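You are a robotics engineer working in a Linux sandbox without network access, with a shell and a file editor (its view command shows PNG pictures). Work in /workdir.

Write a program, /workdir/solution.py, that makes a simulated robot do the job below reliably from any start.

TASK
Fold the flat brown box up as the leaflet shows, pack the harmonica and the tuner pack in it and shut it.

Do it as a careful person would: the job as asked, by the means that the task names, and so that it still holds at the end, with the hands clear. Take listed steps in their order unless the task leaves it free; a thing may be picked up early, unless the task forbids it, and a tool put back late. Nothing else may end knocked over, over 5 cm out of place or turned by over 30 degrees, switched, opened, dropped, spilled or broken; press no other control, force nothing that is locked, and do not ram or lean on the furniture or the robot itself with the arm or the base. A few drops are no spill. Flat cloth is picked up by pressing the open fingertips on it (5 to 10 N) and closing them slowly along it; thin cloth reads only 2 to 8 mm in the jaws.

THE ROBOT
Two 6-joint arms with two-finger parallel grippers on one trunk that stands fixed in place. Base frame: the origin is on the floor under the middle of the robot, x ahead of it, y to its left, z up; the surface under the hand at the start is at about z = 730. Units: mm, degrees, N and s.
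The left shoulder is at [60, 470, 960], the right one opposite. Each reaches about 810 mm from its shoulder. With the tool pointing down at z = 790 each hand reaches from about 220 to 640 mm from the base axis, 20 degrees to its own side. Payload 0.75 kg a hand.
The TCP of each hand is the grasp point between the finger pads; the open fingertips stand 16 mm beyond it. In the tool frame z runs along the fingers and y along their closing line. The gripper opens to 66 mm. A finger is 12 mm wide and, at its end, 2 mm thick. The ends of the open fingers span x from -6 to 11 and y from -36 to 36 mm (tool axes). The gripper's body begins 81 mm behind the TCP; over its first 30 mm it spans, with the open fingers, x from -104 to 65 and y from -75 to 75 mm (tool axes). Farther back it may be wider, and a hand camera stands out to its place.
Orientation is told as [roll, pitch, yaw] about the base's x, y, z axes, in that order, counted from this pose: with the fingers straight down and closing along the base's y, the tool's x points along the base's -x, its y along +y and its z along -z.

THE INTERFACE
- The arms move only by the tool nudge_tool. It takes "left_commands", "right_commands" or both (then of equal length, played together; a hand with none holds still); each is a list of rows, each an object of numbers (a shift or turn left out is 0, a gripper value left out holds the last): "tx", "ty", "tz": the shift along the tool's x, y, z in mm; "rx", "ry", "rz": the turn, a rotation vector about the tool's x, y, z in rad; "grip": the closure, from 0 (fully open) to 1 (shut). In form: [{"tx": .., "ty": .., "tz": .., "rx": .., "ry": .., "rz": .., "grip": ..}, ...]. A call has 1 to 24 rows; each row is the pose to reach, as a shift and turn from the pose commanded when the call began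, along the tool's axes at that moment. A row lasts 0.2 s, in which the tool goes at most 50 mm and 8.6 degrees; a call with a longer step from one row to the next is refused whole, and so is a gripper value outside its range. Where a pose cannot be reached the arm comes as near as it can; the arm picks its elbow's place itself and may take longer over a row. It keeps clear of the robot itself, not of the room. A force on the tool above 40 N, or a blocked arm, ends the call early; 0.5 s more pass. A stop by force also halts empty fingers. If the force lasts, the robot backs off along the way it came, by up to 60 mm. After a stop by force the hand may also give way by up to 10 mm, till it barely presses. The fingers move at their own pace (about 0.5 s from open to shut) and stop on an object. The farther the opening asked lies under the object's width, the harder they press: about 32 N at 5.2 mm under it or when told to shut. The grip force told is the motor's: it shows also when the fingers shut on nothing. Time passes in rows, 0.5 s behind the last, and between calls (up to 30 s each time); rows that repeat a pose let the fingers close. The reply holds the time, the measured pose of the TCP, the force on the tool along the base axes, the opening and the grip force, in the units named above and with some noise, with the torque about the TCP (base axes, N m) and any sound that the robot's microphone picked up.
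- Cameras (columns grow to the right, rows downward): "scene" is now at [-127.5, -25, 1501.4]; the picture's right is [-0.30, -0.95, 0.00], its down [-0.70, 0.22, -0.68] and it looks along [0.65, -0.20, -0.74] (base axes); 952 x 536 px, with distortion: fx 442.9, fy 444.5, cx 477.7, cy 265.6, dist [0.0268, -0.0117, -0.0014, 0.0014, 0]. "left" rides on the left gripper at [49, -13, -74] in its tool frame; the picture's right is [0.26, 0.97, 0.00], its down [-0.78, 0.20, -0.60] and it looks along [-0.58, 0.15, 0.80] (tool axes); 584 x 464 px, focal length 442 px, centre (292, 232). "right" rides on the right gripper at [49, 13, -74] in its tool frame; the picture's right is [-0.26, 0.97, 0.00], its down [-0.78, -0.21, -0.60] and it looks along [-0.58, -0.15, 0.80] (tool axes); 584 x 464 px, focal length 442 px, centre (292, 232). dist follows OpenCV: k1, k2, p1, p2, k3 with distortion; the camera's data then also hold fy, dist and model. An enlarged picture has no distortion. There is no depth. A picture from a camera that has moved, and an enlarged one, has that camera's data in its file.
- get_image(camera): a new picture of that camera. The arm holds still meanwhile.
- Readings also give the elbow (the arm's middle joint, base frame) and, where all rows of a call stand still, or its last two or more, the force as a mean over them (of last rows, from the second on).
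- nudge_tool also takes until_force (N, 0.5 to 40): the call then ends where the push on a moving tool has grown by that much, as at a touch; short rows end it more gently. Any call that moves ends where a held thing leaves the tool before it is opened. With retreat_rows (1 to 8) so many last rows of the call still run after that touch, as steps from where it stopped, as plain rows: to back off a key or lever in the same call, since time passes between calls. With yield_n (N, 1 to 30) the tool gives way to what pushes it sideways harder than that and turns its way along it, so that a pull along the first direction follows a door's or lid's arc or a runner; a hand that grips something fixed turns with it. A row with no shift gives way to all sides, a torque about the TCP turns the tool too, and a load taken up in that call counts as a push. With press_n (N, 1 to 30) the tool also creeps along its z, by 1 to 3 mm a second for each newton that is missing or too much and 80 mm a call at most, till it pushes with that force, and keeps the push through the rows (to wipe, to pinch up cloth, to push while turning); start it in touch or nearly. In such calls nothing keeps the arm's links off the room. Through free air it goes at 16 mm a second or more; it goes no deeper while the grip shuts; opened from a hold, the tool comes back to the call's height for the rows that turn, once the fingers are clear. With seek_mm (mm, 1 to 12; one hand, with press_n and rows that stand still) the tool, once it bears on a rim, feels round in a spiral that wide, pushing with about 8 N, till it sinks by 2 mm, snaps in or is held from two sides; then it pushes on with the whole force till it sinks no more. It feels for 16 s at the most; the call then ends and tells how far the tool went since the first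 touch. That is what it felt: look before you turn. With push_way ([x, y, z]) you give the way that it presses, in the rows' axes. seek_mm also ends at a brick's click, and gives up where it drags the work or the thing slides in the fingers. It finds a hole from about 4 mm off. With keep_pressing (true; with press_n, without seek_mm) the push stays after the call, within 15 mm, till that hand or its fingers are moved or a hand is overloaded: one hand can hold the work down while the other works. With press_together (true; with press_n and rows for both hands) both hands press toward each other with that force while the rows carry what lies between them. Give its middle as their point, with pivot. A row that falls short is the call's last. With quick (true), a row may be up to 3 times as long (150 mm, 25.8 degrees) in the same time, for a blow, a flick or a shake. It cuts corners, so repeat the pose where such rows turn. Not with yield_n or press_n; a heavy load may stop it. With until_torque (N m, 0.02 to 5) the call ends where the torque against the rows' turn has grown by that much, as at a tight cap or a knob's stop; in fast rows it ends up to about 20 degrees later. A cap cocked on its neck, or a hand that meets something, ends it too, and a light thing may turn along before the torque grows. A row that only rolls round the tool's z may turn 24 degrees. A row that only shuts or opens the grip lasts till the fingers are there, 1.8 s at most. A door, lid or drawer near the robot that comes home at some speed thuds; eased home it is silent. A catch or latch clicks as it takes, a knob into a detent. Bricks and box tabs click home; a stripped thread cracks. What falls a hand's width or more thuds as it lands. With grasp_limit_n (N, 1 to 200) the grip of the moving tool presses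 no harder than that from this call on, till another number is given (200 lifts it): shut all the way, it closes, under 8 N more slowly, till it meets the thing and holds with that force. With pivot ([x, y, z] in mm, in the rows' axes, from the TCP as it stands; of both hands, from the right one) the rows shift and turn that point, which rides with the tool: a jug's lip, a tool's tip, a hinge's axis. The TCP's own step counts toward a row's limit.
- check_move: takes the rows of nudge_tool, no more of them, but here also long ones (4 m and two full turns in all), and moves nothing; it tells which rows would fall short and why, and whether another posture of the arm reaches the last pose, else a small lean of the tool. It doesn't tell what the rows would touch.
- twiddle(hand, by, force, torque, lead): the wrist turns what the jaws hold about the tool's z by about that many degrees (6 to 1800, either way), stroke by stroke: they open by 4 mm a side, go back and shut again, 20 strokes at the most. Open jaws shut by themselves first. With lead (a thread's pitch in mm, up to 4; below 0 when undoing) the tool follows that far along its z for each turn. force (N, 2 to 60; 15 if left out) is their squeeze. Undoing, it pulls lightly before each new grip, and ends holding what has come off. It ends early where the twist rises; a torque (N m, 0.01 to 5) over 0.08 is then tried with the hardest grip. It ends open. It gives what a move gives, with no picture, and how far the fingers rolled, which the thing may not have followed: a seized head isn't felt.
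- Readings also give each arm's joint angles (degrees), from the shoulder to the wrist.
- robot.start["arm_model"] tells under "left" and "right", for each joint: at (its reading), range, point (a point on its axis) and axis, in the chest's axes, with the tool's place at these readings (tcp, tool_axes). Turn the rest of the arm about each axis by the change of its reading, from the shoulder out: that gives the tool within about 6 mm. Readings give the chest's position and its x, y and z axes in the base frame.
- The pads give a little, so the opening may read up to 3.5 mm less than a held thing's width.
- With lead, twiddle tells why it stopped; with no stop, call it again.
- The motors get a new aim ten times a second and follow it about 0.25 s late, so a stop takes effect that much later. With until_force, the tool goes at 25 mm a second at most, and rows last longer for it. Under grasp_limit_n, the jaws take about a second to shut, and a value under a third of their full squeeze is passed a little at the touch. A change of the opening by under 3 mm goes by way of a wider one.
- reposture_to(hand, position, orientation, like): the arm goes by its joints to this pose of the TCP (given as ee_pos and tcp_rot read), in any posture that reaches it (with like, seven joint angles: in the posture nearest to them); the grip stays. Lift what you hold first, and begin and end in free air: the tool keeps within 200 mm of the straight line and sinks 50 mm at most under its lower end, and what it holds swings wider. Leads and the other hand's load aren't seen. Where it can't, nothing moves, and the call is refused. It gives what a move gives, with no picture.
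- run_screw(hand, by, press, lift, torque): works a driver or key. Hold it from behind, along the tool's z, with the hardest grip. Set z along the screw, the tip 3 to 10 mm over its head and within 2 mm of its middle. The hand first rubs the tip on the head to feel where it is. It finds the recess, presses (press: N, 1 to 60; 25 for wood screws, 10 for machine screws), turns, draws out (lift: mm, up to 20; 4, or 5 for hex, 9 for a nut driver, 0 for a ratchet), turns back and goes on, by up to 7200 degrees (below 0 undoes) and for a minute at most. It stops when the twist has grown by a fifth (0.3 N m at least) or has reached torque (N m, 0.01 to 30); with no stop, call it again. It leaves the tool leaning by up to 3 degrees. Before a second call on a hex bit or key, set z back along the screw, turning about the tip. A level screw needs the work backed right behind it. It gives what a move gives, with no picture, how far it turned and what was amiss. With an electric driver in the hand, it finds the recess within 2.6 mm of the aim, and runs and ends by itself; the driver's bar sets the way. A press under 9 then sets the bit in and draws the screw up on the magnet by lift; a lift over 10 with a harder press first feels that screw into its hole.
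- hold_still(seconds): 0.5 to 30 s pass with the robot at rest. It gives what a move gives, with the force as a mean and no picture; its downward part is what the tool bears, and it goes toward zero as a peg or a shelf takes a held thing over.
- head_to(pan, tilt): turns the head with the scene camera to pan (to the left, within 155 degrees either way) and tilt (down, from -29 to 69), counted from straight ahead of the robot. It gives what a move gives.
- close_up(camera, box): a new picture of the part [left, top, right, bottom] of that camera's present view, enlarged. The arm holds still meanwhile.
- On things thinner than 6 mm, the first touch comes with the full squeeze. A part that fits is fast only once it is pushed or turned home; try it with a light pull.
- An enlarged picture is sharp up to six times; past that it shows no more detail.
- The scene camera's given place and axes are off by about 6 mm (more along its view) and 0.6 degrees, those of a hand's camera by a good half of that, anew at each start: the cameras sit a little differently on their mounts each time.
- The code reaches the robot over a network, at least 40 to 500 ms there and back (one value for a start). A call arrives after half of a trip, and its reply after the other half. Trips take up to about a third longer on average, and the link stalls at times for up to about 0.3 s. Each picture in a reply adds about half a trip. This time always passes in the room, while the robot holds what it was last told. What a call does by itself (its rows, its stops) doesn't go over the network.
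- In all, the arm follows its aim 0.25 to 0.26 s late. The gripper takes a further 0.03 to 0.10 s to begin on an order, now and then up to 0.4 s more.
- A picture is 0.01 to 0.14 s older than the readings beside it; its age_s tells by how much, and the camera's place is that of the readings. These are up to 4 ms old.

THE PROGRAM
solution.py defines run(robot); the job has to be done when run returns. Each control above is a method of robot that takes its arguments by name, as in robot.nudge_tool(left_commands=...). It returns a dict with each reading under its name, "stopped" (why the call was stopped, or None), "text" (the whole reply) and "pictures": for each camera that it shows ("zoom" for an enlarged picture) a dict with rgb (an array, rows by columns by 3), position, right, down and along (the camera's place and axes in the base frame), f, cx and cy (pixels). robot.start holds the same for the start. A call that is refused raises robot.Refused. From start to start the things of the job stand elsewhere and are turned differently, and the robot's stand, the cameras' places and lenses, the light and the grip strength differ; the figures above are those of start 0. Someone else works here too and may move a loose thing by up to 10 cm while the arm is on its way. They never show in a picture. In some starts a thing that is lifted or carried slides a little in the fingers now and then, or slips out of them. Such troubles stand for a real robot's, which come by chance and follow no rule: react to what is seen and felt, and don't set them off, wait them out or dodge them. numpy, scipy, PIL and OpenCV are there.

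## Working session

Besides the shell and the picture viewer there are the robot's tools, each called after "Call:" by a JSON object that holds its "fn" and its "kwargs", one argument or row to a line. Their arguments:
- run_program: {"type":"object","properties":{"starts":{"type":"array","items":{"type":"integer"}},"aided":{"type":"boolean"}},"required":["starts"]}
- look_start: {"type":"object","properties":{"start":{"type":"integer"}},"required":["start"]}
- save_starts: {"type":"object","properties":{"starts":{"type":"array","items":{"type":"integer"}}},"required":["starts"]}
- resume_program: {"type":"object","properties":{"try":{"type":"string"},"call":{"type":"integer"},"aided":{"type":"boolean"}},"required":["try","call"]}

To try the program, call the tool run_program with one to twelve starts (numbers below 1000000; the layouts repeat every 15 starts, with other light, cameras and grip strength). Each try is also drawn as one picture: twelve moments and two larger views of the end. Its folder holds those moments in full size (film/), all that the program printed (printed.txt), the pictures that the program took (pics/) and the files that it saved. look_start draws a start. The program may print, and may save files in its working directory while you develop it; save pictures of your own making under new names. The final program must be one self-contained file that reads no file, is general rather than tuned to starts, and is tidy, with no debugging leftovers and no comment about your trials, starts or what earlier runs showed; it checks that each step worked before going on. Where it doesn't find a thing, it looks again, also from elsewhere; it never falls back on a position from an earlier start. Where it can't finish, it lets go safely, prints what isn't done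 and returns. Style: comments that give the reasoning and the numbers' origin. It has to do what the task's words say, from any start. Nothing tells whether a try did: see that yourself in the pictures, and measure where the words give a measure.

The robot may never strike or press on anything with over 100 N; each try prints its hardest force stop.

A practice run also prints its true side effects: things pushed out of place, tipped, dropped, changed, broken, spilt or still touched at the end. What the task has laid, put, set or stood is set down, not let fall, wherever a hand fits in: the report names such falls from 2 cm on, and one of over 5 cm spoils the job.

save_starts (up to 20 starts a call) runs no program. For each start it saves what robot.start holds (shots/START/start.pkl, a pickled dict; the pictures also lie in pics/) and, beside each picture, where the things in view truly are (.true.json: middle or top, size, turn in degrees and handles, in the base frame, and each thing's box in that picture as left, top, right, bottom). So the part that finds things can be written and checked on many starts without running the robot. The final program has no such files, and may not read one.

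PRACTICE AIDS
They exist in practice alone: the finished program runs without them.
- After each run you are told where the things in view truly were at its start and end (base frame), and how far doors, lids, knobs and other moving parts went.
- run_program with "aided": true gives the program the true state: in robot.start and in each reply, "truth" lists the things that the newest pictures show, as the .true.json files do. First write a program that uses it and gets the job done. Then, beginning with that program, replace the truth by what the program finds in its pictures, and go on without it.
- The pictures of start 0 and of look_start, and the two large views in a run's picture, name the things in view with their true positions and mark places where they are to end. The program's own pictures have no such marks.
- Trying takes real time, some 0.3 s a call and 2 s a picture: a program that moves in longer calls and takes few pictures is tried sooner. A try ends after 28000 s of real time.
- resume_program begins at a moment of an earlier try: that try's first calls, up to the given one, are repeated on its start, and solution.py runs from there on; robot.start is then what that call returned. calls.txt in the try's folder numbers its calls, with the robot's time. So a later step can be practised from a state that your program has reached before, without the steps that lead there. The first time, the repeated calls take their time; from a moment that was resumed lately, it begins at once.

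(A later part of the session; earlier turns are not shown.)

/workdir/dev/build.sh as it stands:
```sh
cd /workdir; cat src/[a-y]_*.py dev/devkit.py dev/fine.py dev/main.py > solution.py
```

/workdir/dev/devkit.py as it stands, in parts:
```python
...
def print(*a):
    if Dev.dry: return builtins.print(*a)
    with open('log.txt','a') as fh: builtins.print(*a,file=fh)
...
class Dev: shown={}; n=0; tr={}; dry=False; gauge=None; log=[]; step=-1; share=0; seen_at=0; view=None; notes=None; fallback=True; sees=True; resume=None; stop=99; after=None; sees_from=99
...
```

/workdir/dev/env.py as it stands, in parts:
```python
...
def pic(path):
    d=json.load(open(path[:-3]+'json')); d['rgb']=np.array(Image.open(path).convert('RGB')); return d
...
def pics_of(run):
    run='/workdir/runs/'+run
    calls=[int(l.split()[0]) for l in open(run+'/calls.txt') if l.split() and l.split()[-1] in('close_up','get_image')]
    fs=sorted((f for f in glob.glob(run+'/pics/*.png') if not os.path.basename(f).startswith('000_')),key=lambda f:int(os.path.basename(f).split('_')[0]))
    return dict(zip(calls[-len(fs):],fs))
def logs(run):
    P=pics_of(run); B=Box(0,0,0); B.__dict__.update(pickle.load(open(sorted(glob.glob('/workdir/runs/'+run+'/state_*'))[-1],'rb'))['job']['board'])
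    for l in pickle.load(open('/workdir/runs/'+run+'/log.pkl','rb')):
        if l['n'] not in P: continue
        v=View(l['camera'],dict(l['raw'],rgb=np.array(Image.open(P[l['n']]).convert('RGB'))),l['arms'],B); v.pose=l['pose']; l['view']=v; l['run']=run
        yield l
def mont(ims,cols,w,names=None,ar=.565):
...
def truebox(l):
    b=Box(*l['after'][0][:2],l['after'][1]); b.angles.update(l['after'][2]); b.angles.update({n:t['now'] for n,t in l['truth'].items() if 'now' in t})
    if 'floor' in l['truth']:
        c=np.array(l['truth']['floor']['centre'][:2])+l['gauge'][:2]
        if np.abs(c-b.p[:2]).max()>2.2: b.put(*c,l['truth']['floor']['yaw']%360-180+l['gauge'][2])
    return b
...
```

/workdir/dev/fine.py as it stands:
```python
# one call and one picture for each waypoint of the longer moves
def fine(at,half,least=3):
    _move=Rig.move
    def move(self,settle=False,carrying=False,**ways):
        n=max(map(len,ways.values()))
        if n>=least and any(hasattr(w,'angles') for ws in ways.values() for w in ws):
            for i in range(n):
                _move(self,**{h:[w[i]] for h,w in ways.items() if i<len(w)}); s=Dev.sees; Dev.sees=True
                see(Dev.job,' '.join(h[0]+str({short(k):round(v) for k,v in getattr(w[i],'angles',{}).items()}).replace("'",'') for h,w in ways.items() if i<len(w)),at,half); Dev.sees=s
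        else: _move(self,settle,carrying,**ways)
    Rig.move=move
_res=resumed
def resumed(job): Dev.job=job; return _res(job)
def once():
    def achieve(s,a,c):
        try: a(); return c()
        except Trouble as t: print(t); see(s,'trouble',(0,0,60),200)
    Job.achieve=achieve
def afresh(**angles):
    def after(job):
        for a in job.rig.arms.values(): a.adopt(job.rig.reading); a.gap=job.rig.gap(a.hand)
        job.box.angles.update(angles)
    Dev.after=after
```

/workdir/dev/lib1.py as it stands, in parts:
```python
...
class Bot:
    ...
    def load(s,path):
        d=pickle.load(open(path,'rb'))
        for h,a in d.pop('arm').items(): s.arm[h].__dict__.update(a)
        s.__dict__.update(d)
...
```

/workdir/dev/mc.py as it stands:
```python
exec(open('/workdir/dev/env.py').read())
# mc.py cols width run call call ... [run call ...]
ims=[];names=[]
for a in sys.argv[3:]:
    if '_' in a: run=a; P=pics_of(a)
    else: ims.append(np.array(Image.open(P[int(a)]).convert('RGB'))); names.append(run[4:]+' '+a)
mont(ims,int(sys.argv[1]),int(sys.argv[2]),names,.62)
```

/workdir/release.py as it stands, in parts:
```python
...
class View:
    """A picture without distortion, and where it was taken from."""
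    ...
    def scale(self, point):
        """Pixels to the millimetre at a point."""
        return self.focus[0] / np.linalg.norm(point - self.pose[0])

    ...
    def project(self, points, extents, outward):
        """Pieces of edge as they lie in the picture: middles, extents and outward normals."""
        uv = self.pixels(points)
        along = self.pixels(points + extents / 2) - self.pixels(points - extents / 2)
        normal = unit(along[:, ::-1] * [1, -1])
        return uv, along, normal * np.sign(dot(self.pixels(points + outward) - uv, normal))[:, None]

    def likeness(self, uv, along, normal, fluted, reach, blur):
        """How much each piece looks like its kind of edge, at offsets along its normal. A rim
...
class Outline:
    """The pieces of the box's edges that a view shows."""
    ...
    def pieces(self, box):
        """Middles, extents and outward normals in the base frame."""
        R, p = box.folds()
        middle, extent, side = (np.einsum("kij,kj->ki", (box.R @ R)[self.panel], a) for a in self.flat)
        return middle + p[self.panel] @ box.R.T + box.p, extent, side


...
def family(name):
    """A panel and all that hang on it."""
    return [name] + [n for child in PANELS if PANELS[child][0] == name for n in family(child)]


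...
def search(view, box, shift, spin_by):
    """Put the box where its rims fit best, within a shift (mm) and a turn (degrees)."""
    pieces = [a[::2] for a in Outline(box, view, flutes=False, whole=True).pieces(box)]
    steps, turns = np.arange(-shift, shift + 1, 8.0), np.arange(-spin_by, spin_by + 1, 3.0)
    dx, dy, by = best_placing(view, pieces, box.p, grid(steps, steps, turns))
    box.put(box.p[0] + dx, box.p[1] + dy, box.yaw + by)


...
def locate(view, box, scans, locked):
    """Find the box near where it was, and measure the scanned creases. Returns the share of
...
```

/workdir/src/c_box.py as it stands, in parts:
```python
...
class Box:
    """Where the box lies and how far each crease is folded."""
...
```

```bash
cd /workdir && sed -n '/def fold_front_ear/,/def press_wing/p' src/e_job.py
```

```text
    def fold_front_ear(self, s):
        self.hold_blank()
        self.fold_ear("left", ("front ear", s))

    def fold_back_ear(self, s):
        self.hold_front()
        self.rig.move(right=self.let_up("right"))
        self.fold_ear("right", ("back ear", s))

    def fold_ear(self, hand, name):
        """Sweep an ear in with one finger's pad, then take it on the other's and pinch it
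        towards its side, to 160 degrees, from where it springs back square. The first push
        is low down, or it would fold the side rather than the ear."""
        s, end = name[1], HANDS[hand]
        side, outer = ("side", s), s * end

        def swept(R, angle, gap=36, **how):
            return self.against(name, (s * 103, end * 120), R, gap, outer, {name: angle, side: 89}, **how)

        def pinched(R, angle, clear=0.0, **how):
            return self.astride(name, (s * 112, end * 120), R, -outer, {name: angle, side: 95}, side, clear, **how)

        slants = [(out, lean) for out in (0, 8, 16) for lean in (30, 22, 38, 14)] + [(16, 45), (20, 45), (20, 50)]
        R = easiest(hand, [turn(Y, -out) @ leaning(hand, lean) for out, lean in slants],
                    lambda R: [swept(R, -30, off=10), swept(R, 100), pinched(R, 45, off=12), pinched(R, 160)])
        entry = swept(R, -32, 60, off=12)       # folding a side leaves its ears bent out by 5 to 32 degrees
        self.approach(**{hand: raised(entry, 55)})
        self.rig.move(**{hand: [raised(entry, 10)]})
        self.box.angles[name] = 50
        start = pinched(R, 42, 20, off=12)
        back = swept(R, 45, off=5)
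        sweep = [swept(R, a, push=np.interp(a, (-25, 20), (0, 1.5)), pace=14) for a in np.linspace(-25, 100, 8)]
        self.rig.move(**{hand: sweep + [swept(R, 72), back, Way(back.p + self.box.R @ [0, end * 32, 0], back.R),
                                        Way(start.p + self.box.R @ [0, end * 20, 0], start.R, OPEN), start]})
        # The outer finger keeps wide till it is past the corner: the fingers close sooner than the arm follows.
        self.rig.move(**{hand: [pinched(R, a, np.interp(a, (105, 130), (14, 0)), push=0.7, pace=6)
                                for a in np.linspace(50, 160, 12)]})
        self.wait(1.2)
        see(self, "ear held")
        self.box.angles[name], free = 89, pinched(R, 85, 10, off=6)
        self.rig.move(**{hand: [pinched(R, a, pace=16) for a in (140, 120, 100)]
                         + [pinched(R, 86, 6), free, raised(free, 55)]})
        self.rig.move(**{hand: [self.draw_out(hand, 70)]})

    # ---- the front wall

    def get_under(self, hand, edge, to_x=None):
        """The other hand tips the box up by its near side, and may first carry it to another x,
        while this one puts its lower finger under the panel that ends at y = edge."""
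        box, side, end = self.box, ("side", -1), HANDS[hand]
        holder = opposite(hand)
        Rp, pp = box.fold(side)
        # The grip is near the centre of gravity; the box tips on its lid or on its front edge.
        # While the side is still loose it is held a little inward, or the weight would open it.
        y, pivot, tilt, inward = (0, -200 * Y, 7, 3) if end > 0 else (-45, 83 * Y, -11, 0)
        grip = pp + Rp @ [-116, y, CARD / 2]

        def tipped(R, share):
            T = turn(X, share * tilt)
            return box.way(pivot + T @ (grip - pivot) + 6 * Z, T @ R, pace=SLOW)

        upright = turn(Y, box.angles[side] - 90 + inward)
        R = easiest(holder, [upright @ leaning(holder, lean, -X) for lean in (18, 10, 2, 26, 34)],
                    lambda R: [box.way(grip, R), tipped(R, 1)])
        take, lift = box.way(grip, R, 40), tipped(R, 0.35)
        if to_x:
            box.put(to_x, box.p[1], 0)
        spade = easiest(hand, [spatula(hand, 42, yaw) for yaw in (0, 10, 20)],
                        lambda R: [box.way([-20, end * 30, 55], R)])

        def lower_tip(under, z, **how):
            return box.way([-20, edge - end * under, z] - end * spade @ Y * OPEN / 2, spade, OPEN, **how)

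        self.rig.move(**{holder: self.let_go(holder)})
        self.approach(**{holder: take, hand: lower_tip(-20, 16)})
        self.rig.move(**{holder: [Way(take.p, take.R, 0, rest=2), lift, tipped(R, 0.35), tipped(R, 1)]})
        see(self, "lifted", (0, -60, 0), 330)
        self.rig.move(**{hand: [lower_tip(8, 15, pace=12), lower_tip(24, 13, pace=12)]})
        self.rig.move(**{holder: [box.way(grip + 3 * Z, R, pace=SLOW), box.way(grip + 3 * Z, R, 40, rest=1)]})
        return spade

    def hold_middle(self):
        self.hold_floor("right", (40, -15), (42, 36, 30))

    def raise_front(self):
        """Lift the front wall with the lower finger and start the crease along its top."""
        spade = self.get_under("left", 195)

        def at(front, top, inner, **how):
            angles = {"front": front, "top": top, "inner": inner}
            return self.against("inner", (-20, 175), spade, OPEN, 1, angles, **how)

        self.hold_middle()
        self.box.angles["front"] = 9
        self.look(("front", 0, 40))
        self.rig.move(left=[at(a, 4, 3, push=2.5, pace=16) for a in (20, 34, 48, 62, 76, 90)]
                      + [at(90, a, 10, push=5.5, pace=SLOW) for a in (15, 30)])
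        see(self, "front up", half=130)
        self.rig.move(left=[at(a, 15, 2) for a in (85, 65, 48)] + [at(48, 15, 2, off=8)])
        self.box.angles.update(front=45, top=10)
        p, R = self.rig.arms["left"].tip()
        self.rig.move(left=[Way(p + self.box.R @ [0, 50, 25], R)])

    def front_axes(self, lean):
        """The left hand's axes astride the front wall."""
        out = easiest("left", range(0, 26, 5),
                      lambda out: [self.box.way([-42, 70, 14], turn(Y, -out) @ spatula("left", -6))])
        return turn(Y, -out) @ spatula("left", lean)

    def roll_front(self):
        """The upper finger rolls the inner wall over and down; the lower one backs the front
        wall, which would else fall back and let the inner wall jam on the ears. The push starts
        far out, where it is too light to drive the front wall into the ears, and then comes close
        to the creases, or the narrow top would stall on them. Closing drives the tabs home."""
        box, rest = self.box, max(12, self.box.angles["top"] + self.box.angles["inner"])

        def straddle(front, total, push=0.0, clear=0.0, off=0.0, pace=6):
            """Total is the sum of the two angles at the top. The hand leans so far that the lower
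            fingertip is 10 mm below the front wall's top, or it could come to stand on that."""
            total = max(total, rest)
            top = min(97, 0.84 * total)
            y = np.interp(total, (20, 45, 60, 75, 105, 120, 158), (182, 172, 164, 160, 160, 164, 183))
            lean = np.interp(total, (12, 40, 66, 90, 120, 150), (30, 58, 49, 34, 10, -6))
            angles = {"front": front, "top": top, "inner": total - top}
            return self.astride("inner", (-42, y), self.front_axes(lean), -1, angles, "front", clear,
                                push=push, off=off, pace=pace, along=np.interp(total, (90, 120), (0, -4)))

        def rock(lean, gap=None, y=78.2, rest=1):
            return box.way([-42, y, 14], self.front_axes(lean), gap, rest=rest)

        self.hold_middle()
        start = straddle(box.angles["front"] - 3, 0, clear=36, off=16, pace=FAST)
        behind = Way(start.p + box.R @ [0, 8, 30], start.R, start.gap)
        self.rig.move(settle=True, left=self.above("left", behind, 0) + [behind, start])
        self.rig.move(left=[straddle(a, 0, 2, 22, pace=14) for a in np.linspace(box.angles["front"], 86, 4)])
        self.rig.sounds = ""
        box.angles.update(front=50, top=48, inner=48)       # where it springs back to if the tabs miss
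        self.follow("left", Y, [straddle(*row) for row in (
            (87, 28, 3.5, 14), (86, 42, 4.5, 3), (86, 54, 6), (85, 66, 7), (85, 78, 8), (86, 90, 9), (88, 105, 9),
            (89, 120, 8), (89, 133, 6), (89, 146, 5), (89, 158, 4))])
        self.rig.move(left=[rock(-6, 0, 72), rock(0, y=75), rock(5), rock(0, rest=0), rock(-6)])
        for _ in range(6):
            self.rig.move(left=[rock(-6, 14), rock(5), rock(5, 0, rest=2), rock(0, rest=0), rock(-7)])
            see(self, "rocked", half=130)
            if self.rig.sounds.count("click") >= 2:
                self.locked = {"front", "top", "inner", *((name, s) for name in ("side", "front ear") for s in (1, -1))}
                box.angles.update(dict.fromkeys(self.locked, 90))
                break
        self.rig.move(left=[rock(-7, 30), rock(0), raised(rock(0), CLEAR)])

    def front_locked(self):
        """Whether both tabs were heard to click home, and the box has the shape that goes with it."""
        self.look(*[("front", 25, 92), ("inner", -40, 100)] * (not self.locked))
        return bool(self.locked)

    # ---- the back wall and the lid

    def hold_front(self):
        """The left hand, astride the finished front wall, grips it and presses it down."""
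        grip = self.box.way([-42, 78.2, 16], self.front_axes(0), 30)
        if not self.holds("left", grip):
            self.rig.move(left=self.let_go("left"))
            self.approach(left=grip)
            self.rig.move(left=[Way(grip.p, grip.R, 0, rest=2), Way(grip.p, grip.R, force=-14 * Z)])
            self.bear_down("left", 6)

    def hold_tub(self):
        self.hold_floor("left", (0, 14), (20, 16, 24), OPEN, -X)

    def raise_back(self):
        """Stand the back wall up, and start the lid's crease while the floor is held down.
        The box is first carried to where both hands reach all round it."""
        spade = self.get_under("right", -332, max(385, self.board.p[0] - BOARD_WIDTH / 2 + 88))

        def at(back, lid, **how):
            return self.against("flap", (-20, -308), spade, OPEN, -1, {"back": back, "lid": lid, "flap": 2}, **how)

        self.hold_tub()
        self.box.angles.update(back=3, lid=3)
        self.look(("back", 0, 20))
        self.rig.move(right=[at(a, 7, push=1, pace=30) for a in np.linspace(8, 90, 8)]
                      + [at(90, a, push=2, pace=20) for a in (18, 30)])
        see(self, "lid creased", (0, -80, 100), 250)
        self.rig.move(right=[at(90, 14, push=1, pace=20)])
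        self.wait(3)
        self.rig.move(right=[at(a, 8) for a in (88, 74, 60, 46, 36, 28)])
        self.box.angles.update(back=37, lid=6)
        self.rig.move(right=[self.draw_out("right", 145)])

    def roll_wing(self, s):
        """The lid gives way to the least push, so the fingers have to start the crease
        between them: grip the wing and roll it over. A slight pull keeps the lid straight."""
        wing = "wing", s
        rest, pull = self.box.angles[wing], self.box.fold("lid")[0] @ (-2 * Y)

        def rolled(angle, gap=None, **how):
            return self.gripping(wing, (s * 112, -252), aim([-s * 0.15, 1, 0], Z), {wing: angle}, gap, **how)

        self.hold_tub()
        self.come_in("right", rolled(rest, OPEN), 95)
        self.rig.move(right=[rolled(rest, 0, rest=2)]
                      + [rolled(a, lead=8, force=pull) for a in np.linspace(rest + 7, 112, 8)])
        see(self, "wing rolled", (0, -150, 80), 220)
        self.box.angles[wing] = 61
        self.rig.move(right=[rolled(a) for a in (95, 75, 60)] + [rolled(60, 40, rest=1)])
        self.rig.move(right=[self.draw_out("right", 95)])

    def fold_flap(self):
        """Grip the flap from above and roll it over, laying the lid back to stay in reach."""
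        rest, back = self.box.angles["flap"], self.box.angles["back"]

        def rolled(angle, gap=None, **how):
            angles = {"flap": angle, "back": np.interp(angle, (40, 100), (back, 25))}
            return self.gripping("flap", (-25, -312), aim(Y, Z), angles, gap, **how)

        self.hold_tub()
        self.come_in("right", rolled(rest, OPEN), 45)
        self.rig.move(right=[rolled(rest, 0, rest=2)] + [rolled(a, lead=6) for a in np.linspace(rest + 7, 98, 8)])
        see(self, "flap rolled", (0, -150, 130), 250)
        self.box.angles["flap"] = 52
        self.rig.move(right=[rolled(a) for a in (84, 68, 52)] + [rolled(52, 40, rest=1)])
        self.rig.move(right=[self.draw_out("right", 40)])

    def press_wing(self, s):
```

```bash
cd /workdir && python3 dev/mc.py 3 600 073_start100 44 52 58 60 68 70 78 86 189
```

```text
(no output)
```

View /workdir/pics/m.png

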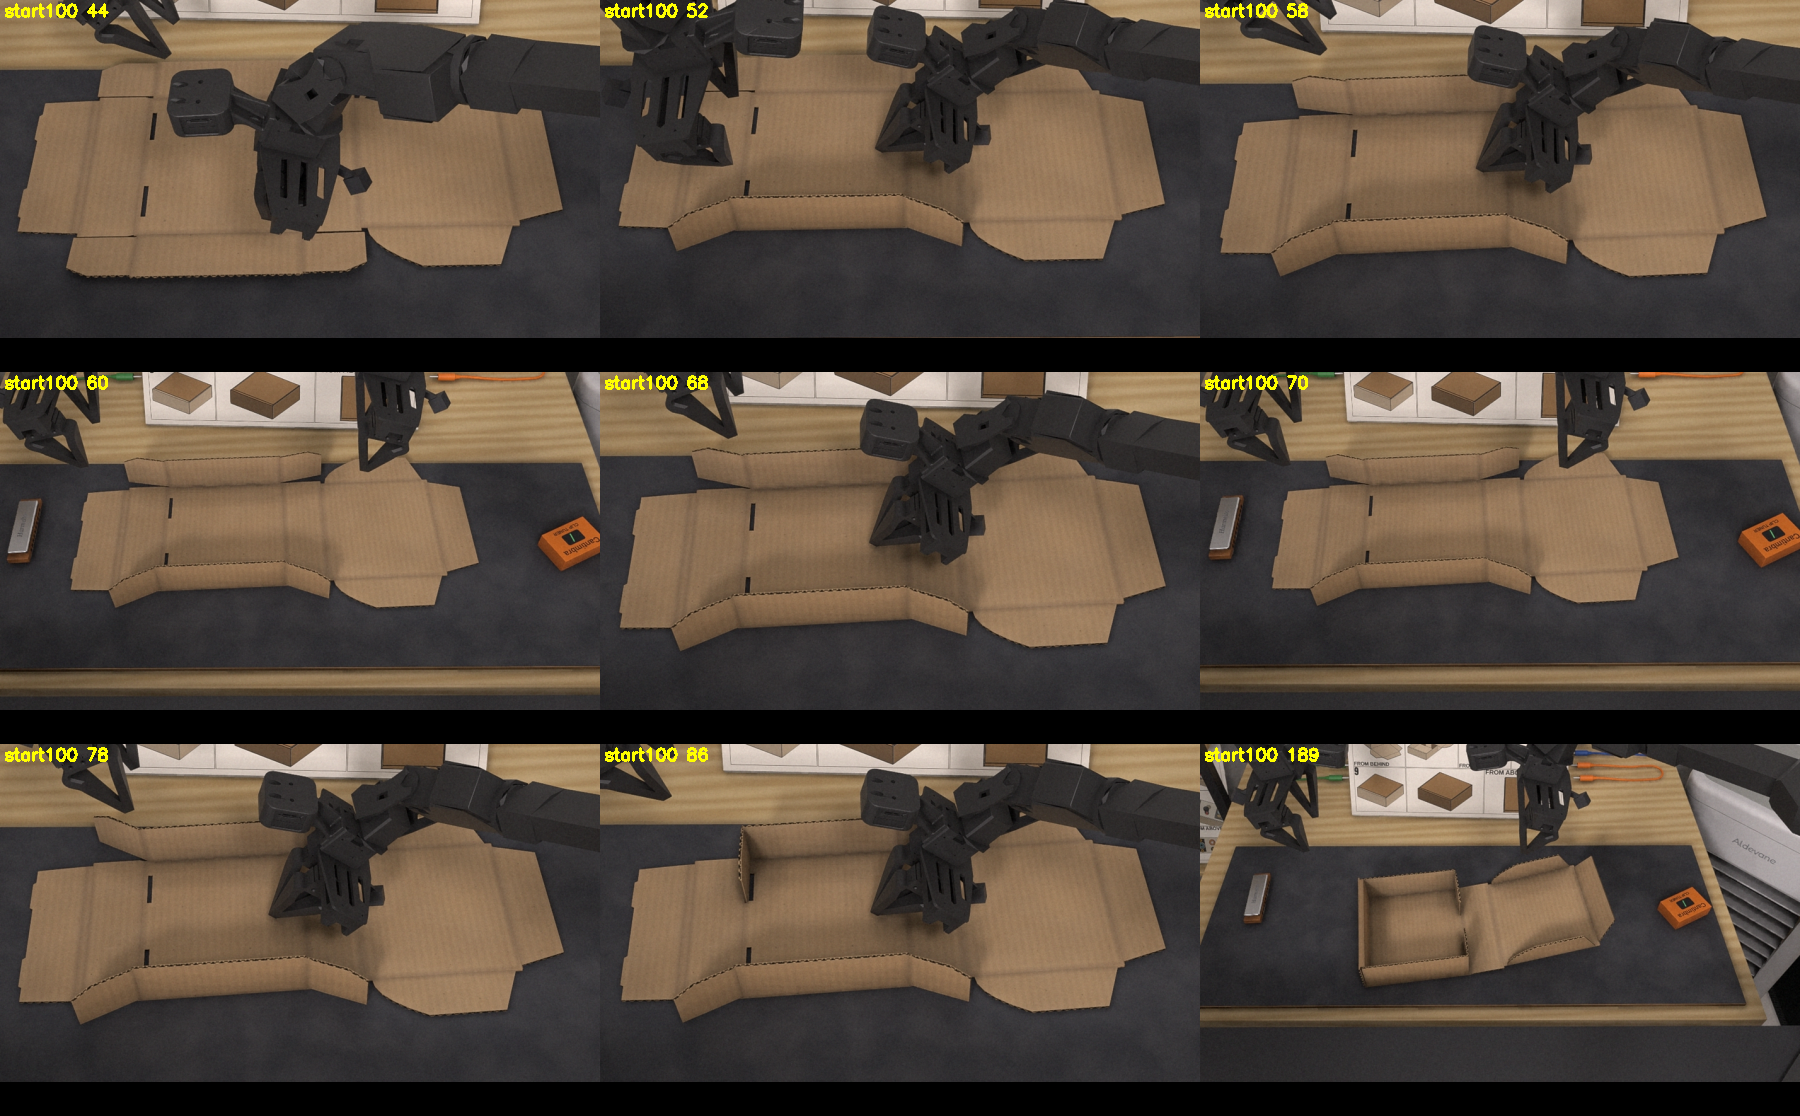

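```bash
cd /workdir && cat > /tmp/t.py <<'E'
exec(open('/workdir/dev/env.py').read())
P=pics_of('073_start100'); B=Box(421,13,0); B.p[1]=91
for n in (58,60,68,70,78):
    v=View('scene',pic(P[n]),np.zeros((0,3))+0 if 0 else pickle.load(open('runs/075_start102/log.pkl','rb'))[0]['arms']+0,B)
    box=Box(459,91,0); box.angles.update({('side',1):87,('side',-1):88,('front ear',1):-11,('back ear',1):-11,('front ear',-1):-30,('back ear',-1):-30})
    search(v,box,112,30); s=locate(v,box,[(('side',1),0,110)],set()); s=locate(v,box,[(('side',1),0,110)],set())
    print(n,'%.2f'%s,box.p.round(),{k:round(a) for k,a in box.angles.items() if a})
E
python3 /tmp/t.py; for r in runs/06[4-9]_* runs/07[01]_*; do echo "$r $(grep -hE 'look.*side[+-]=' $r/log.txt | sed -E 's/.*(side[+-]=[0-9]+).*\|(.*)/\1/' | sed -E 's/.*(side[+-]=[0-9]+).*/\1/' | tr '\n' ' ') $(grep -h goal $r/log.txt | head -1)"; done
```

```text
58 0.89 [444. 107. 738.] {('side', 1): 42, ('front ear', 1): -11, ('back ear', 1): -11, ('side', -1): 89, ('front ear', -1): -24, ('back ear', -1): -23}
60 0.71 [445. 107. 738.] {('side', 1): 10, ('front ear', 1): -11, ('back ear', 1): -6, ('side', -1): 89, ('front ear', -1): -24, ('back ear', -1): -23}
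68 0.89 [443. 108. 738.] {('side', 1): 42, ('front ear', 1): -11, ('back ear', 1): -11, ('side', -1): 89, ('front ear', -1): -24, ('back ear', -1): -23}
70 0.72 [444. 107. 738.] {('side', 1): 42, ('front ear', 1): -11, ('back ear', 1): -14, ('side', -1): 89, ('front ear', -1): -24, ('back ear', -1): -23}
78 0.80 [443. 109. 738.] {('side', 1): 91, ('front ear', 1): -11, ('back ear', 1): -11, ('side', -1): 89, ('front ear', -1): -24, ('back ear', -1): -23}
runs/064_start23  
runs/065_start30 side+=12 side+=90 side-=87  goal -41
runs/065_start31 side+=12 side+=88 side-=86  goal -48
runs/065_start32 side-=11 side-=90 side+=86  goal 38
runs/065_start33 side+=12 side+=87 side-=84  goal -41
runs/065_start34 side+=11 side+=87 side-=86  goal -41
runs/065_start35 side-=11 side-=93 side+=87  goal 38
runs/066_start33  
runs/067_start36 side+=10 side+=91 side-=87  goal -48
runs/067_start38 side-=12 side-=92 side+=86  goal 38
runs/067_start39 side+=12 side+=90 side-=89  goal -41
runs/067_start40 side-=9 side-=89 side+=87  goal 38
runs/067_start41 side-=10 side-=91 side+=88  goal 38
runs/067_start42 side-=9 side-=90 side+=88  goal 38
runs/067_start43 side+=10 side+=87 side-=86  goal -65
runs/067_start44 side+=12 side+=94 side-=89  goal -41
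runs/067_start52 side-=11 side-=87 side+=85  goal 38
runs/068_start40 side-=9 side-=89 side+=87  goal 38
runs/068_start44 side+=13 side+=94 side-=88  goal -41
runs/068_start49 side+=10 side+=88 side-=86  goal -41
runs/068_start51 side+=11 side+=91 side-=84  goal -48
runs/068_start52 side-=12 side-=88 side+=85  goal 38
runs/068_start55 side-=10 side-=92 side+=86  goal 38
runs/069_start52  
runs/070_start45 side+=10 side+=90 side-=89  goal -41
runs/070_start46 side+=11 side+=88 side-=87  goal -48
runs/070_start47 side-=11 side-=88 side+=86  goal 38
runs/070_start48 side+=12 side+=88 side-=85  goal -41
runs/070_start50 side-=11 side-=93 side+=88  goal 38
runs/070_start52 side-=12 side-=88 side+=85  goal 38
runs/070_start53 side-=13 side-=90 side+=85  goal 38
runs/070_start67 side-=12 side-=87 side+=86  goal 38
runs/071_start54 side+=11 side+=90 side-=87  goal -41
runs/071_start56 side-=9 side-=92 side+=89  goal 38
runs/071_start57 side-=9 side-=92 side+=90  goal 38
runs/071_start58 side+=11 side+=88 side-=87  goal -65
runs/071_start67 side-=12 side-=87 side+=86  goal 38
```

```bash
cd /workdir && cat > dev/main.py <<'E'
Dev.sees=False; Dev.fallback=False; Dev.stop=5
E
sh dev/build.sh; sed -n '48,248p' src/d_eyes.py
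```

```text
        return self.focus[0] / np.linalg.norm(point - self.pose[0])

    def shows(self, points):
        """Which points are in the picture, with neither an arm nor their plate before them."""
        eye, uv = self.pose[0], self.pixels(points)
        rays, balls = points - eye, self.arms[:, :3] - eye
        along = np.minimum(unit(rays) @ balls.T, np.linalg.norm(rays, axis=1)[:, None])
        hidden = (dot(balls, balls) - along * (2 * unit(rays) @ balls.T - along) < self.arms[:, 3] ** 2) & (along > 45)
        plate = eye[0] + rays[:, 0] * (PLATE[1] - eye[2]) / rays[:, 2] < PLATE[0] + 4
        return ~hidden.any(1) & ~plate & ((uv > 3) & (uv < np.array(self.card.shape[::-1]) - 4)).all(1)

    def on_black(self, points):
        """Which points have the board behind them, rather than the table, which is as light as card."""
        if self.board is None:
            return True
        rays = points - self.pose[0]
        behind = points + rays * (BOARD_TOP - points[:, 2:]) / rays[:, 2:]
        return np.abs((behind - self.board.p) @ self.board.R[:, 0]) < BOARD_WIDTH / 2 - 5

    def at(self, pixels, image):
        """Values at pixels; NaN outside the picture."""
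        return map_coordinates(image, [pixels[..., 1], pixels[..., 0]], order=1, cval=np.nan)

    def project(self, points, extents, outward):
        """Pieces of edge as they lie in the picture: middles, extents and outward normals."""
        uv = self.pixels(points)
        along = self.pixels(points + extents / 2) - self.pixels(points - extents / 2)
        normal = unit(along[:, ::-1] * [1, -1])
        return uv, along, normal * np.sign(dot(self.pixels(points + outward) - uv, normal))[:, None]

    def likeness(self, uv, along, normal, fluted, reach, blur):
        """How much each piece looks like its kind of edge, at offsets along its normal. A rim
        is a drop from card to something dark; a fluted edge is a band that flickers."""
        offsets = np.arange(-reach - 4 * blur, reach + 4 * blur + 0.1, 0.5)
        patch = self.at(uv[:, None, None] + offsets[:, None, None] * normal[:, None, None]
                        + (np.arange(12)[:, None] - 5.5) / 8 * along[:, None, None], self.card)

        def smooth(profile, times=1, order=0):
            return gaussian_filter1d(profile, 2 * blur * times, axis=1, order=order, truncate=3 / times ** 0.5)

        flicker = np.abs(patch[..., 4:] - patch[..., :-4]).mean(2)
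        value = np.where(fluted[:, None], 4 * (smooth(flicker) - smooth(flicker, 3)),
                         -5 * blur * smooth(patch.mean(2), order=1)) / (smooth(patch.mean(2)) + 0.1)
        keep = np.abs(offsets) <= reach
        return offsets[keep], np.nan_to_num(value[:, keep])

    def find(self, uv, along, normal, fluted, reach, blur=1.2):
        """The pixels at which the pieces are found, and which of them are."""
        offsets, value = self.likeness(uv, along, normal, fluted, reach, blur)
        best = np.argmax(np.minimum(value, 0.5 + 0.2 * value) * (1 - 0.4 * (offsets / reach) ** 2), 1)
        k = np.clip(best, 1, len(offsets) - 2)
        a, b, c = (value[np.arange(len(k)), k + i] for i in (-1, 0, 1))
        shift = offsets[k] + 0.25 * np.clip((a - c) / np.minimum(a - 2 * b + c, -1e-6), -2, 2)
        return uv + shift[:, None] * normal, (b > 0.24) & (k == best)

    def best_of(self, uv, normal, blur):
        """Which of many placings (rows of uv) of rims with these normals fits best."""
        level = cv2.GaussianBlur(np.clip(self.card, 0, 0.7), (0, 0), blur)
        slope = np.pad(np.stack(np.gradient(level)[::-1], -1) * blur, ((1, 1), (1, 1), (0, 0)))
        u, v = (np.clip(uv[..., i] + 1.5, 0, slope.shape[1 - i] - 1).astype(int) for i in (0, 1))
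        return np.argmin(np.maximum(dot(slope[v, u], normal), -0.13).sum(-1))


def cut_up(a, b, length):
    """Middles and extents of the pieces of a line that keep clear of its ends."""
    n, step = int(np.linalg.norm(b - a) / length - 0.3), unit(b - a) * length
    return [((a + b) / 2 + (i - (n - 1) / 2) * step, step) for i in range(n)]


def make_pieces():
    """The outlines of the flat panels in pieces: panel, middle, extent, outward normal and
    whether the piece is a crease."""
    pieces = []
    for k, (*_, outline) in enumerate(PANELS.values()):
        corners = np.c_[outline, np.full(len(outline), CARD / 2)]
        for a, b in zip(corners, np.roll(corners, -1, 0)):
            for middle, extent in cut_up(a, b, FLUTE):
                out = np.cross(unit(extent), Z)
                out = -out if inside(outline, middle[None] + out / 2)[0] else out
                crease = any(inside(other, middle[None] + out / 2)[0] for *_, other in PANELS.values())
                pieces.append((k, middle, extent, out, crease))
    return map(np.array, zip(*pieces))


class Outline:
    """The pieces of the box's edges that a view shows."""

    PANEL, MIDDLE, EXTENT, OUT, CREASE = make_pieces()

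    def __init__(self, box, view, names=PANELS, flutes=True, whole=False):
        R, p = box.folds()
        eye = box.R.T @ (view.pose[0] - box.p)
        eyes = np.einsum("kji,kj->ki", R, eye - p)         # the eye as each flat panel sees it
        mine = np.isin(self.PANEL, [k for k, name in enumerate(PANELS) if name in names])
        panel, middle, extent = self.PANEL[mine], self.MIDDLE[mine], self.EXTENT[mine]
        out, crease = self.OUT[mine], self.CREASE[mine]
        ray = unit(eyes[panel] - middle)
        side = unit(np.cross(extent, ray))
        side *= np.sign(dot(side, out) + 1e-9)[:, None]
        # An edge cut across the flutes shows them where it is seen within 50 degrees of head-on.
        facing = (np.abs(out[:, 0]) > 0.5) & ~crease & (dot(ray, out) > 0)
        fluted = facing & (dot(ray, out) > 0.64) & flutes
        middle = middle + side * CARD / 2 * np.where(crease, 1, np.abs(side[:, 2]) * ~facing)[:, None]

        def covered(points, beyond):
            """Whether the ray to each point meets a panel before it, or that far beyond."""
            points, hit = np.einsum("kij,kj->ki", R[panel], points) + p[panel], False
            for k, (*_, outline) in enumerate(PANELS.values()):
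                local = (points - p[k]) @ R[k]
                back = unit(eyes[k] - local)
                t = (CARD / 2 - local[:, 2]) / np.where(np.abs(back[:, 2]) > 1e-6, back[:, 2], 1e-6)
                hit = hit | (t > -beyond) & (panel != k) & inside(outline, local + t[:, None] * back)
            return hit

        rim = ~covered(middle + 2 * side, 500) & ~covered(middle + 5 * side, 500)
        keep = ~covered(middle, -4) & (fluted | rim) & (np.abs(dot(unit(extent), ray)) < 0.9)
        if not whole:
            points = box.p + (np.einsum("kij,kj->ki", R[panel], middle) + p[panel]) @ box.R.T
            keep &= view.shows(points) & (facing | view.on_black(points))
        self.panel, self.fluted = panel[keep], fluted[keep]
        self.flat = middle[keep], extent[keep], side[keep]

    def pieces(self, box):
        """Middles, extents and outward normals in the base frame."""
        R, p = box.folds()
        middle, extent, side = (np.einsum("kij,kj->ki", (box.R @ R)[self.panel], a) for a in self.flat)
        return middle + p[self.panel] @ box.R.T + box.p, extent, side


def solve(misses, x, prior, spread, scale):
    """Parameters near a prior that make the misses (pixels) small; those far above the scale
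    count little, as they come from other things' edges."""
    def costs(x):
        miss = misses(x)
        return np.r_[np.sign(miss) * scale * np.sqrt(np.log1p((miss / scale) ** 2)), (x - prior) / spread]
    return least_squares(costs, x, x_scale=spread, max_nfev=12).x


def moved(pose, error):
    """A pose shifted (mm) and turned (degrees) in its own axes."""
    return pose[0] + pose[1] @ error[:3], pose[1] @ turn(error[3:], 1)


def finger_rims():
    """Pieces of the open fingers' ends and near edges as a hand's camera sees them (tool
    frame, measured in pictures). Here the dark side is the inner one."""
    pieces = []
    for w in (1, -1):
        corner = TIP + [4.8, w * 33.1, -0.6]
        for line, inward in ((-8.4 * X, w * Y - Z), (np.array([5.3, w * 8.9, -24]), w * Y - X)):
            pieces += [(*piece, inward) for piece in cut_up(corner, corner + line, np.linalg.norm(line) / 6.5)]
    return [np.array(a) for a in zip(*pieces)]


def grid(*axes):
    return np.stack(np.meshgrid(*axes), -1).reshape(-1, len(axes))


def family(name):
    """A panel and all that hang on it."""
    return [name] + [n for child in PANELS if PANELS[child][0] == name for n in family(child)]


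def best_placing(view, pieces, about, tries):
    """Of many shifts and turns (x, y, degrees) of rims, the one that fits best."""
    points, normal = pieces[0], view.project(*pieces)[2]
    arm, angle = (points - about) * [1, 1, 0], np.radians(tries[:, 2:])[..., None]
    placed = points + arm * (np.cos(angle) - 1) + np.cross(Z, arm) * np.sin(angle) + (tries * [1, 1, 0])[:, None]
    return tries[view.best_of(view.pixels(placed), normal, 5 * view.scale(about))]


def search(view, box, shift, spin_by):
    """Put the box where its rims fit best, within a shift (mm) and a turn (degrees)."""
    pieces = [a[::2] for a in Outline(box, view, flutes=False, whole=True).pieces(box)]
    steps, turns = np.arange(-shift, shift + 1, 8.0), np.arange(-spin_by, spin_by + 1, 3.0)
    dx, dy, by = best_placing(view, pieces, box.p, grid(steps, steps, turns))
    box.put(box.p[0] + dx, box.p[1] + dy, box.yaw + by)


def fit(view, box, names=PANELS, free=()):
    """Refine the box's pose and the angles of the free creases on the edges of the named
    panels. Returns the share of the pieces of edge that bear that out."""
    def place(x):
        box.put(*x[:3])
        box.angles.update(zip(free, x[3:]))

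    def misses(x):
        place(x)
        return dot(view.pixels(outline.pieces(box)[0]) - found, normal)[seen]

    x = prior = np.array([*box.p[:2], box.yaw, *(box.angles[name] for name in free)])
    spread, scale = np.r_[5, 5, 2.5, [4] * len(free)], view.scale(box.p)
    for reach in (9, 5, 2.5, 2):
        outline = Outline(box, view, names)
        uv, along, normal = view.project(*outline.pieces(box))
        found, seen = view.find(uv, along, normal, outline.fluted, reach * scale, 0.8 * scale)
        x = solve(misses, x, prior, spread, reach * scale / 4)
        place(x)
    return (np.abs(misses(x)) < 0.9 * scale).sum() / (len(seen) + 5)
```

Call:
{"fn": "run_program", "kwargs": {
  "starts": [100],
  "aided": true
}}

```text
start 100: the program ran to its end; ended at 287 s after 90 calls; force stops 1, the hardest at 40 N; side effects: none; picture: runs/079_start100/film.png
truly, at the start (base frame, mm): flat brown box middle [421.0, 91.0, 739.0], turned -180.0 degrees; harmonica middle [455.0, 367.0, 748.0], turned 4.0 degrees; flat brown box inside top [421.0, 89.0, 741.0], turned -180.0 degrees; tuner pack middle [430.0, -360.0, 749.0], turned 117.0 degrees; flat brown box right lid wing middle [319.0, -124.0, 739.0], turned to 0.0 degrees (shut 90.0, open 0.0); flat brown box right back ear middle [308.0, -17.0, 739.0], turned to 0.0 degrees (shut 90.0, open 0.0); flat brown box lid middle [422.0, -121.0, 739.0], turned to 0.0 degrees (shut 90.0, open 0.0); flat brown box front wall middle [421.0, 199.0, 739.0], turned to -0.0 degrees (shut 90.0, open 0.0); flat brown box back wall middle [421.0, -18.0, 739.0], turned to -0.0 degrees (shut 90.0, open 0.0); flat brown box wall top middle [421.0, 229.0, 739.0], turned to -0.0 degrees (shut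 90.0, open 0.0); flat brown box right front ear middle [308.0, 198.0, 739.0], turned to -0.0 degrees (shut 90.0, open 0.0); flat brown box inner wall middle [421.0, 258.0, 739.0], turned to -0.0 degrees (shut 90.0, open 0.0); black work board middle [421.0, 13.0, 734.0], turned -90.0 degrees; flat brown box right side middle [308.0, 90.0, 739.0], turned to -0.0 degrees (shut 90.0, open 0.0); flat brown box lid flap middle [422.0, -219.0, 739.0], turned to 0.0 degrees (shut 90.0, open 0.0); flat brown box left front ear middle [534.0, 198.0, 739.0], turned to -0.0 degrees (shut 90.0, open 0.0)
truly, at the end (base frame, mm): flat brown box middle [446.0, 105.0, 739.0], turned -176.0 degrees; harmonica middle [445.0, 370.0, 748.0], turned 4.0 degrees; flat brown box inside top [446.0, 103.0, 741.0], turned -176.0 degrees; tuner pack middle [429.0, -357.0, 749.0], turned 118.0 degrees; flat brown box right back ear middle [356.0, -7.0, 766.0], turned to -22.4 degrees (shut 90.0, open 0.0); flat brown box right front ear middle [341.0, 203.0, 766.0], turned to -22.4 degrees (shut 90.0, open 0.0); flat brown box wall top middle [436.0, 243.0, 740.0], turned to 0.1 degrees (shut 90.0, open 0.0); flat brown box left front ear middle [534.0, 218.0, 766.0], turned to -15.7 degrees (shut 90.0, open 0.0); flat brown box front wall middle [438.0, 213.0, 740.0], turned to 0.1 degrees (shut 90.0, open 0.0); flat brown box inner wall middle [434.0, 272.0, 740.0], turned to 0.1 degrees (shut 90.0, open 0.0); flat brown box lid middle [462.0, -106.0, 740.0], turned to -0.9 degrees (shut 90.0, open 0.0); flat brown box back wall middle [454.0, -3.0, 740.0], turned to 0.7 degrees (shut 90.0, open 0.0); flat brown box right lid wing middle [360.0, -116.0, 740.0], turned to 1.2 degrees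 (shut 90.0, open 0.0); flat brown box left back ear middle [549.0, 6.0, 766.0], turned to -15.6 degrees (shut 90.0, open 0.0); black work board middle [415.0, 16.0, 734.0], turned -89.0 degrees; flat brown box right side middle [360.0, 99.0, 766.0], turned to 89.3 degrees (shut 90.0, open 0.0)
truly, parts that move: flat brown box right lid wing turns from 90 (shut) to 0 (open) degrees: 0 at the start, 0 to 7.5 on the way, 1.2 at the end; flat brown box right back ear turns from 90 (shut) to 0 (open) degrees: 0 at the start, -43.4 to 1.4 on the way, -22.4 at the end; flat brown box lid turns from 90 (shut) to 0 (open) degrees: 0 at the start, -1 to 0.1 on the way, -0.9 at the end; flat brown box front wall turns from 90 (shut) to 0 (open) degrees: -0 at the start, -0.1 to 0.5 on the way, 0.1 at the end; flat brown box back wall turns from 90 (shut) to 0 (open) degrees: -0 at the start, -0.1 to 15.6 on the way, 0.7 at the end; flat brown box wall top turns from 90 (shut) to 0 (open) degrees: -0 at the start, -0 to 0.5 on the way, 0.1 at the end; flat brown box right front ear turns from 90 (shut) to 0 (open) degrees: -0 at the start, -43.4 to 0.1 on the way, -22.4 at the end; flat brown box inner wall turns from 90 (shut) to 0 (open) degrees: -0 at the start, -0 to 0.1 on the way, 0.1 at the end
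```

```bash
cd /workdir; grep -v skim runs/079_start100/log.txt | cut -c1-200; python3 - <<'E'
exec(open('/workdir/dev/env.py').read())
P=pics_of('073_start100'); Q=pics_of('079_start100'); ims=[]
for f in (P[58],P[68],P[78],Q[max(Q)]):
    im=np.array(Image.open(f).convert('RGB')); h,w=im.shape[:2]; ims.append(im[int(h*.12):int(h*.42),int(w*.08):int(w*.55)])
mont(ims,2,900,['58','68','78','new'],.38)
E
```

```text
== 0 find the blank: call 2 t 1
blank 0.77
agreed 0.99
calibrated: gauge [-2.9  2.5  0.6] heights [0.8 1.6] board (np.float64(-0.1), np.float64(0.0))
== 1 slide it to the board's edge: call 20 t 37
goal 38
 22 look 0.91 moved [ 0.1 -0.1] err [ 0.1 -0.1 -0. ]  |  
 37 look 0.83 moved [-2.7  4.1] err [ 0.2  0.5 -0. ]  |  
short [1.7 2.3 3.  4.4]
 38 look 0.83 moved [ 0.1 -0.1] err [ 0.2  0.4 -0. ]  |  
== 2 start a side's crease: call 38 t 60
goal 38
 45 look 0.90 moved [-0.7  3.6] err [0.4 1.  0. ] side-=10 | side- 11 
== 3 fold the near side up: call 45 t 80
   bear right 18 [-0. -0. 22.]
 53 look 0.92 moved [0.9 0.2] err [ 0.2  0.3 -0. ] side-=89 | bear- -22, fear- -22, side- 90 
== 4 fold the far side up: call 53 t 123
 59 look 0.94 moved [-3.2  1. ] err [-0.   0.1  0. ] side+=43 | fear+ -13, side+ 88, bear+ -13 | WRONG side+ 43/88
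FAILED
 61 look 0.82 moved [0.7 0.2] err [-0.3  0.4  0. ] side+=36 |  
FAILED
   bear right 16 [ 5.  5. 23.]
 69 look 0.93 moved [-2.5  0.3] err [0.2 0.5 0.1] side+=43 |  | WRONG side+ 43/88
FAILED
 71 look 0.82 moved [1.4 0.4] err [-0.4  1.  -0. ] side+=43 |  
FAILED
   bear right 20 [-4. -4. 24.]
 79 look 0.93 moved [-1.4  1.3] err [ 0.1  0.2 -0. ] side+=43 | fear+ -16, bear+ -16 | WRONG side+ 43/88
FAILED
 81 look 0.81 moved [ 0.6 -0.2] err [-0.3  1.1  0.1] side+=14 |  | WRONG fear+ -7/-16
FAILED
   bear right 22 [-5. -5. 25.]
STOP 85 stopped in row 8 (left hand): the force on the tool passed its limit at 40 N (the readings are from after the stop); the commanded pose is now the mea
Trouble: stopped in row 8 (left hand): the force on the tool passed its limit at 40 N (the readings are from after the stop); the commanded pose is now the measured one
  86 trouble: L[98 65 8] e[0 0 0] F[-6 2 1] g66 R[-4 -47  6] e[0 0 0] F[-2 -3 5] g0 | [ 6.7 -2.9 -0.8] 0 
 88 look 0.82 moved [-5.6  4.1] err [-0.2  0.7 -0.1] side+=43 |  | WRONG fear+ -5/-16
FAILED
Not done: fold the far side up.
```

View /workdir/pics/m.png

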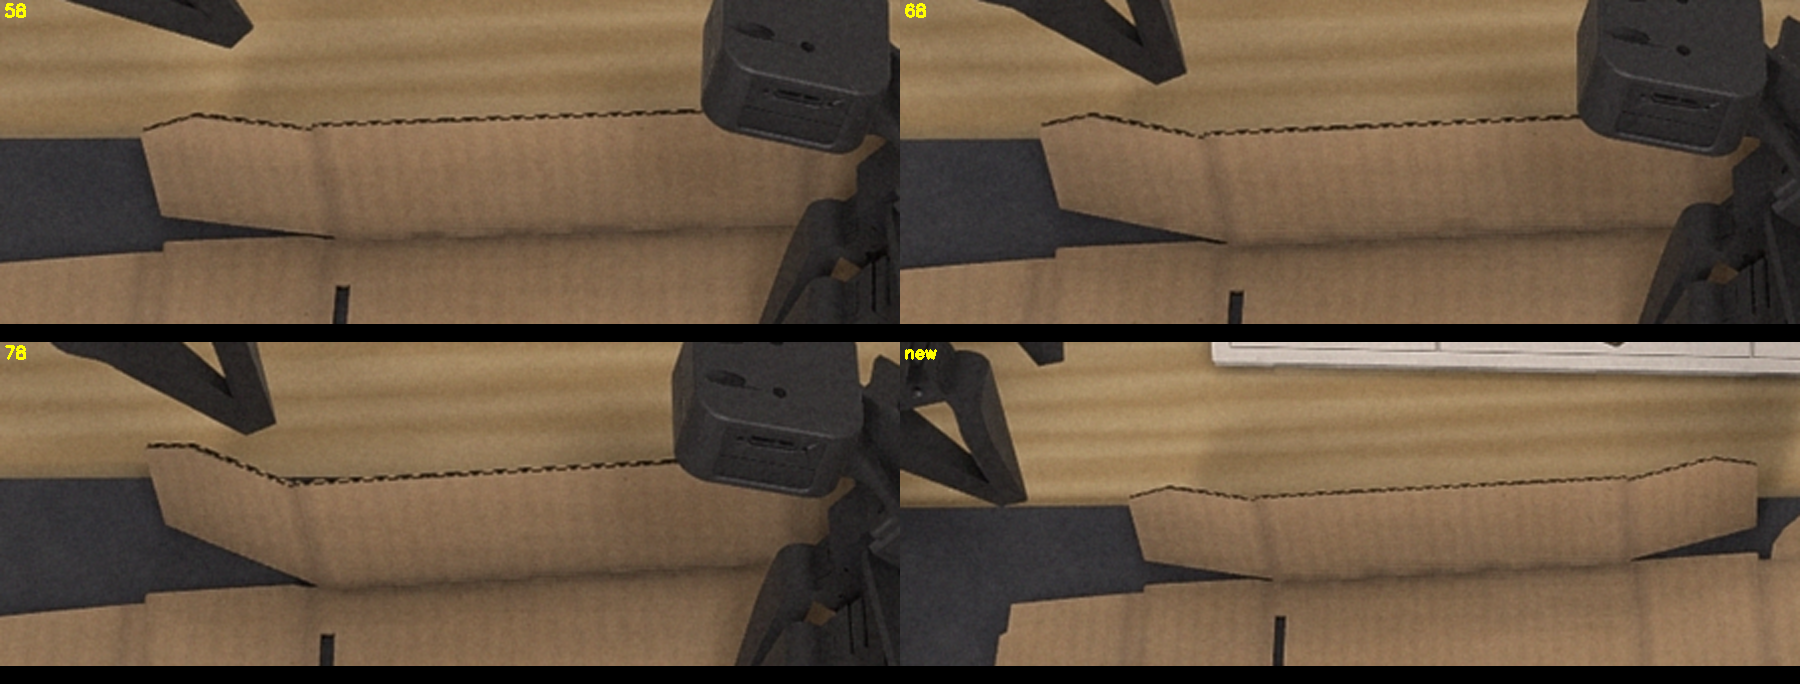

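```bash
cd /workdir && cat > /tmp/t.py <<'E'
exec(open('/workdir/dev/env.py').read())
for run in ('079_start100','068_start40','068_start55','070_start53','071_start67'):
  for l in logs(run):
    if l['kind']=='look' and l['scans'] and l['scans'][0][0]==('side',1) and l['scans'][0][2]==110:
        v=l['view']; box=truebox(l); box.angles.update({('front ear',1):-11,('back ear',1):-11}); scale=v.scale(box.p); o=[]
        for a in (43,70,80,84,88,92,96):
            box.angles['side',1]=a; ol=Outline(box,v,family(('side',1)))
            val=v.likeness(*v.project(*ol.pieces(box)),ol.fluted,2*scale,.8*scale)[1].max(1); f=ol.fluted
            o.append('%d: F%d/%d(%.2f) R%d/%d'%(a,(val[f]>.24).sum(),f.sum(),np.median(val[f]) if f.any() else 0,(val[~f]>.24).sum(),(~f).sum()))
        print(run,l['n'],'%.2f'%scale,' '.join(o))
E
python3 /tmp/t.py
```

```text
079_start100 59 1.57 43: F0/0(0.00) R3/3 70: F0/0(0.00) R4/21 80: F0/0(0.00) R5/22 84: F0/7(0.18) R5/15 88: F2/15(0.21) R7/8 92: F0/15(0.03) R7/8 96: F0/15(0.00) R6/8
079_start100 61 1.16 43: F0/0(0.00) R4/5 70: F0/0(0.00) R8/38 80: F0/0(0.00) R10/40 84: F0/18(0.12) R11/22 88: F0/26(0.11) R11/14 92: F0/26(0.00) R12/15 96: F0/26(0.01) R12/16
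079_start100 69 1.56 43: F0/0(0.00) R3/4 70: F0/0(0.00) R4/21 80: F0/0(0.00) R6/23 84: F0/8(0.14) R7/15 88: F2/15(0.20) R7/8 92: F0/15(0.07) R7/8 96: F0/15(0.00) R6/8
079_start100 71 1.17 43: F0/0(0.00) R5/5 70: F0/0(0.00) R8/38 80: F0/0(0.00) R10/40 84: F0/19(0.11) R11/22 88: F0/26(0.11) R12/15 92: F0/26(0.01) R11/15 96: F0/26(0.01) R12/16
079_start100 79 1.56 43: F0/0(0.00) R3/4 70: F0/0(0.00) R4/22 80: F0/0(0.00) R6/23 84: F0/8(0.10) R8/15 88: F4/15(0.22) R7/8 92: F0/15(0.12) R6/8 96: F0/15(0.01) R4/8
079_start100 81 1.17 43: F0/0(0.00) R3/6 70: F0/0(0.00) R7/38 80: F0/0(0.00) R11/41 84: F0/19(0.10) R11/22 88: F0/26(0.13) R11/15 92: F0/26(0.02) R11/15 96: F0/26(0.01) R10/15
079_start100 88 1.18 43: F0/0(0.00) R5/7 70: F0/0(0.00) R8/39 80: F0/0(0.00) R11/41 84: F0/23(0.10) R11/19 88: F0/26(0.11) R12/16 92: F0/26(0.01) R12/16 96: F0/26(0.01) R11/16
068_start40 59 1.55 43: F0/0(0.00) R3/3 70: F0/0(0.00) R4/22 80: F0/0(0.00) R5/23 84: F5/6(0.29) R10/17 88: F9/16(0.25) R6/7 92: F0/16(0.01) R7/8 96: F0/16(0.00) R6/8
068_start55 71 1.55 43: F0/0(0.00) R2/3 70: F0/0(0.00) R4/22 80: F0/0(0.00) R5/23 84: F4/5(0.25) R9/19 88: F5/16(0.22) R8/8 92: F0/16(-0.00) R8/8 96: F0/17(0.01) R6/8
070_start53 58 1.57 43: F0/0(0.00) R3/22 70: F0/0(0.00) R6/26 80: F0/0(0.00) R6/25 84: F17/17(0.38) R7/8 88: F17/17(0.37) R8/8 92: F1/17(0.00) R8/8 96: F0/18(0.01) R6/7
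071_start67 58 1.53 43: F0/0(0.00) R1/19 70: F0/0(0.00) R5/23 80: F0/0(0.00) R6/23 84: F14/15(0.34) R6/8 88: F15/15(0.33) R8/8 92: F0/15(-0.00) R8/8 96: F0/15(0.01) R8/8
```

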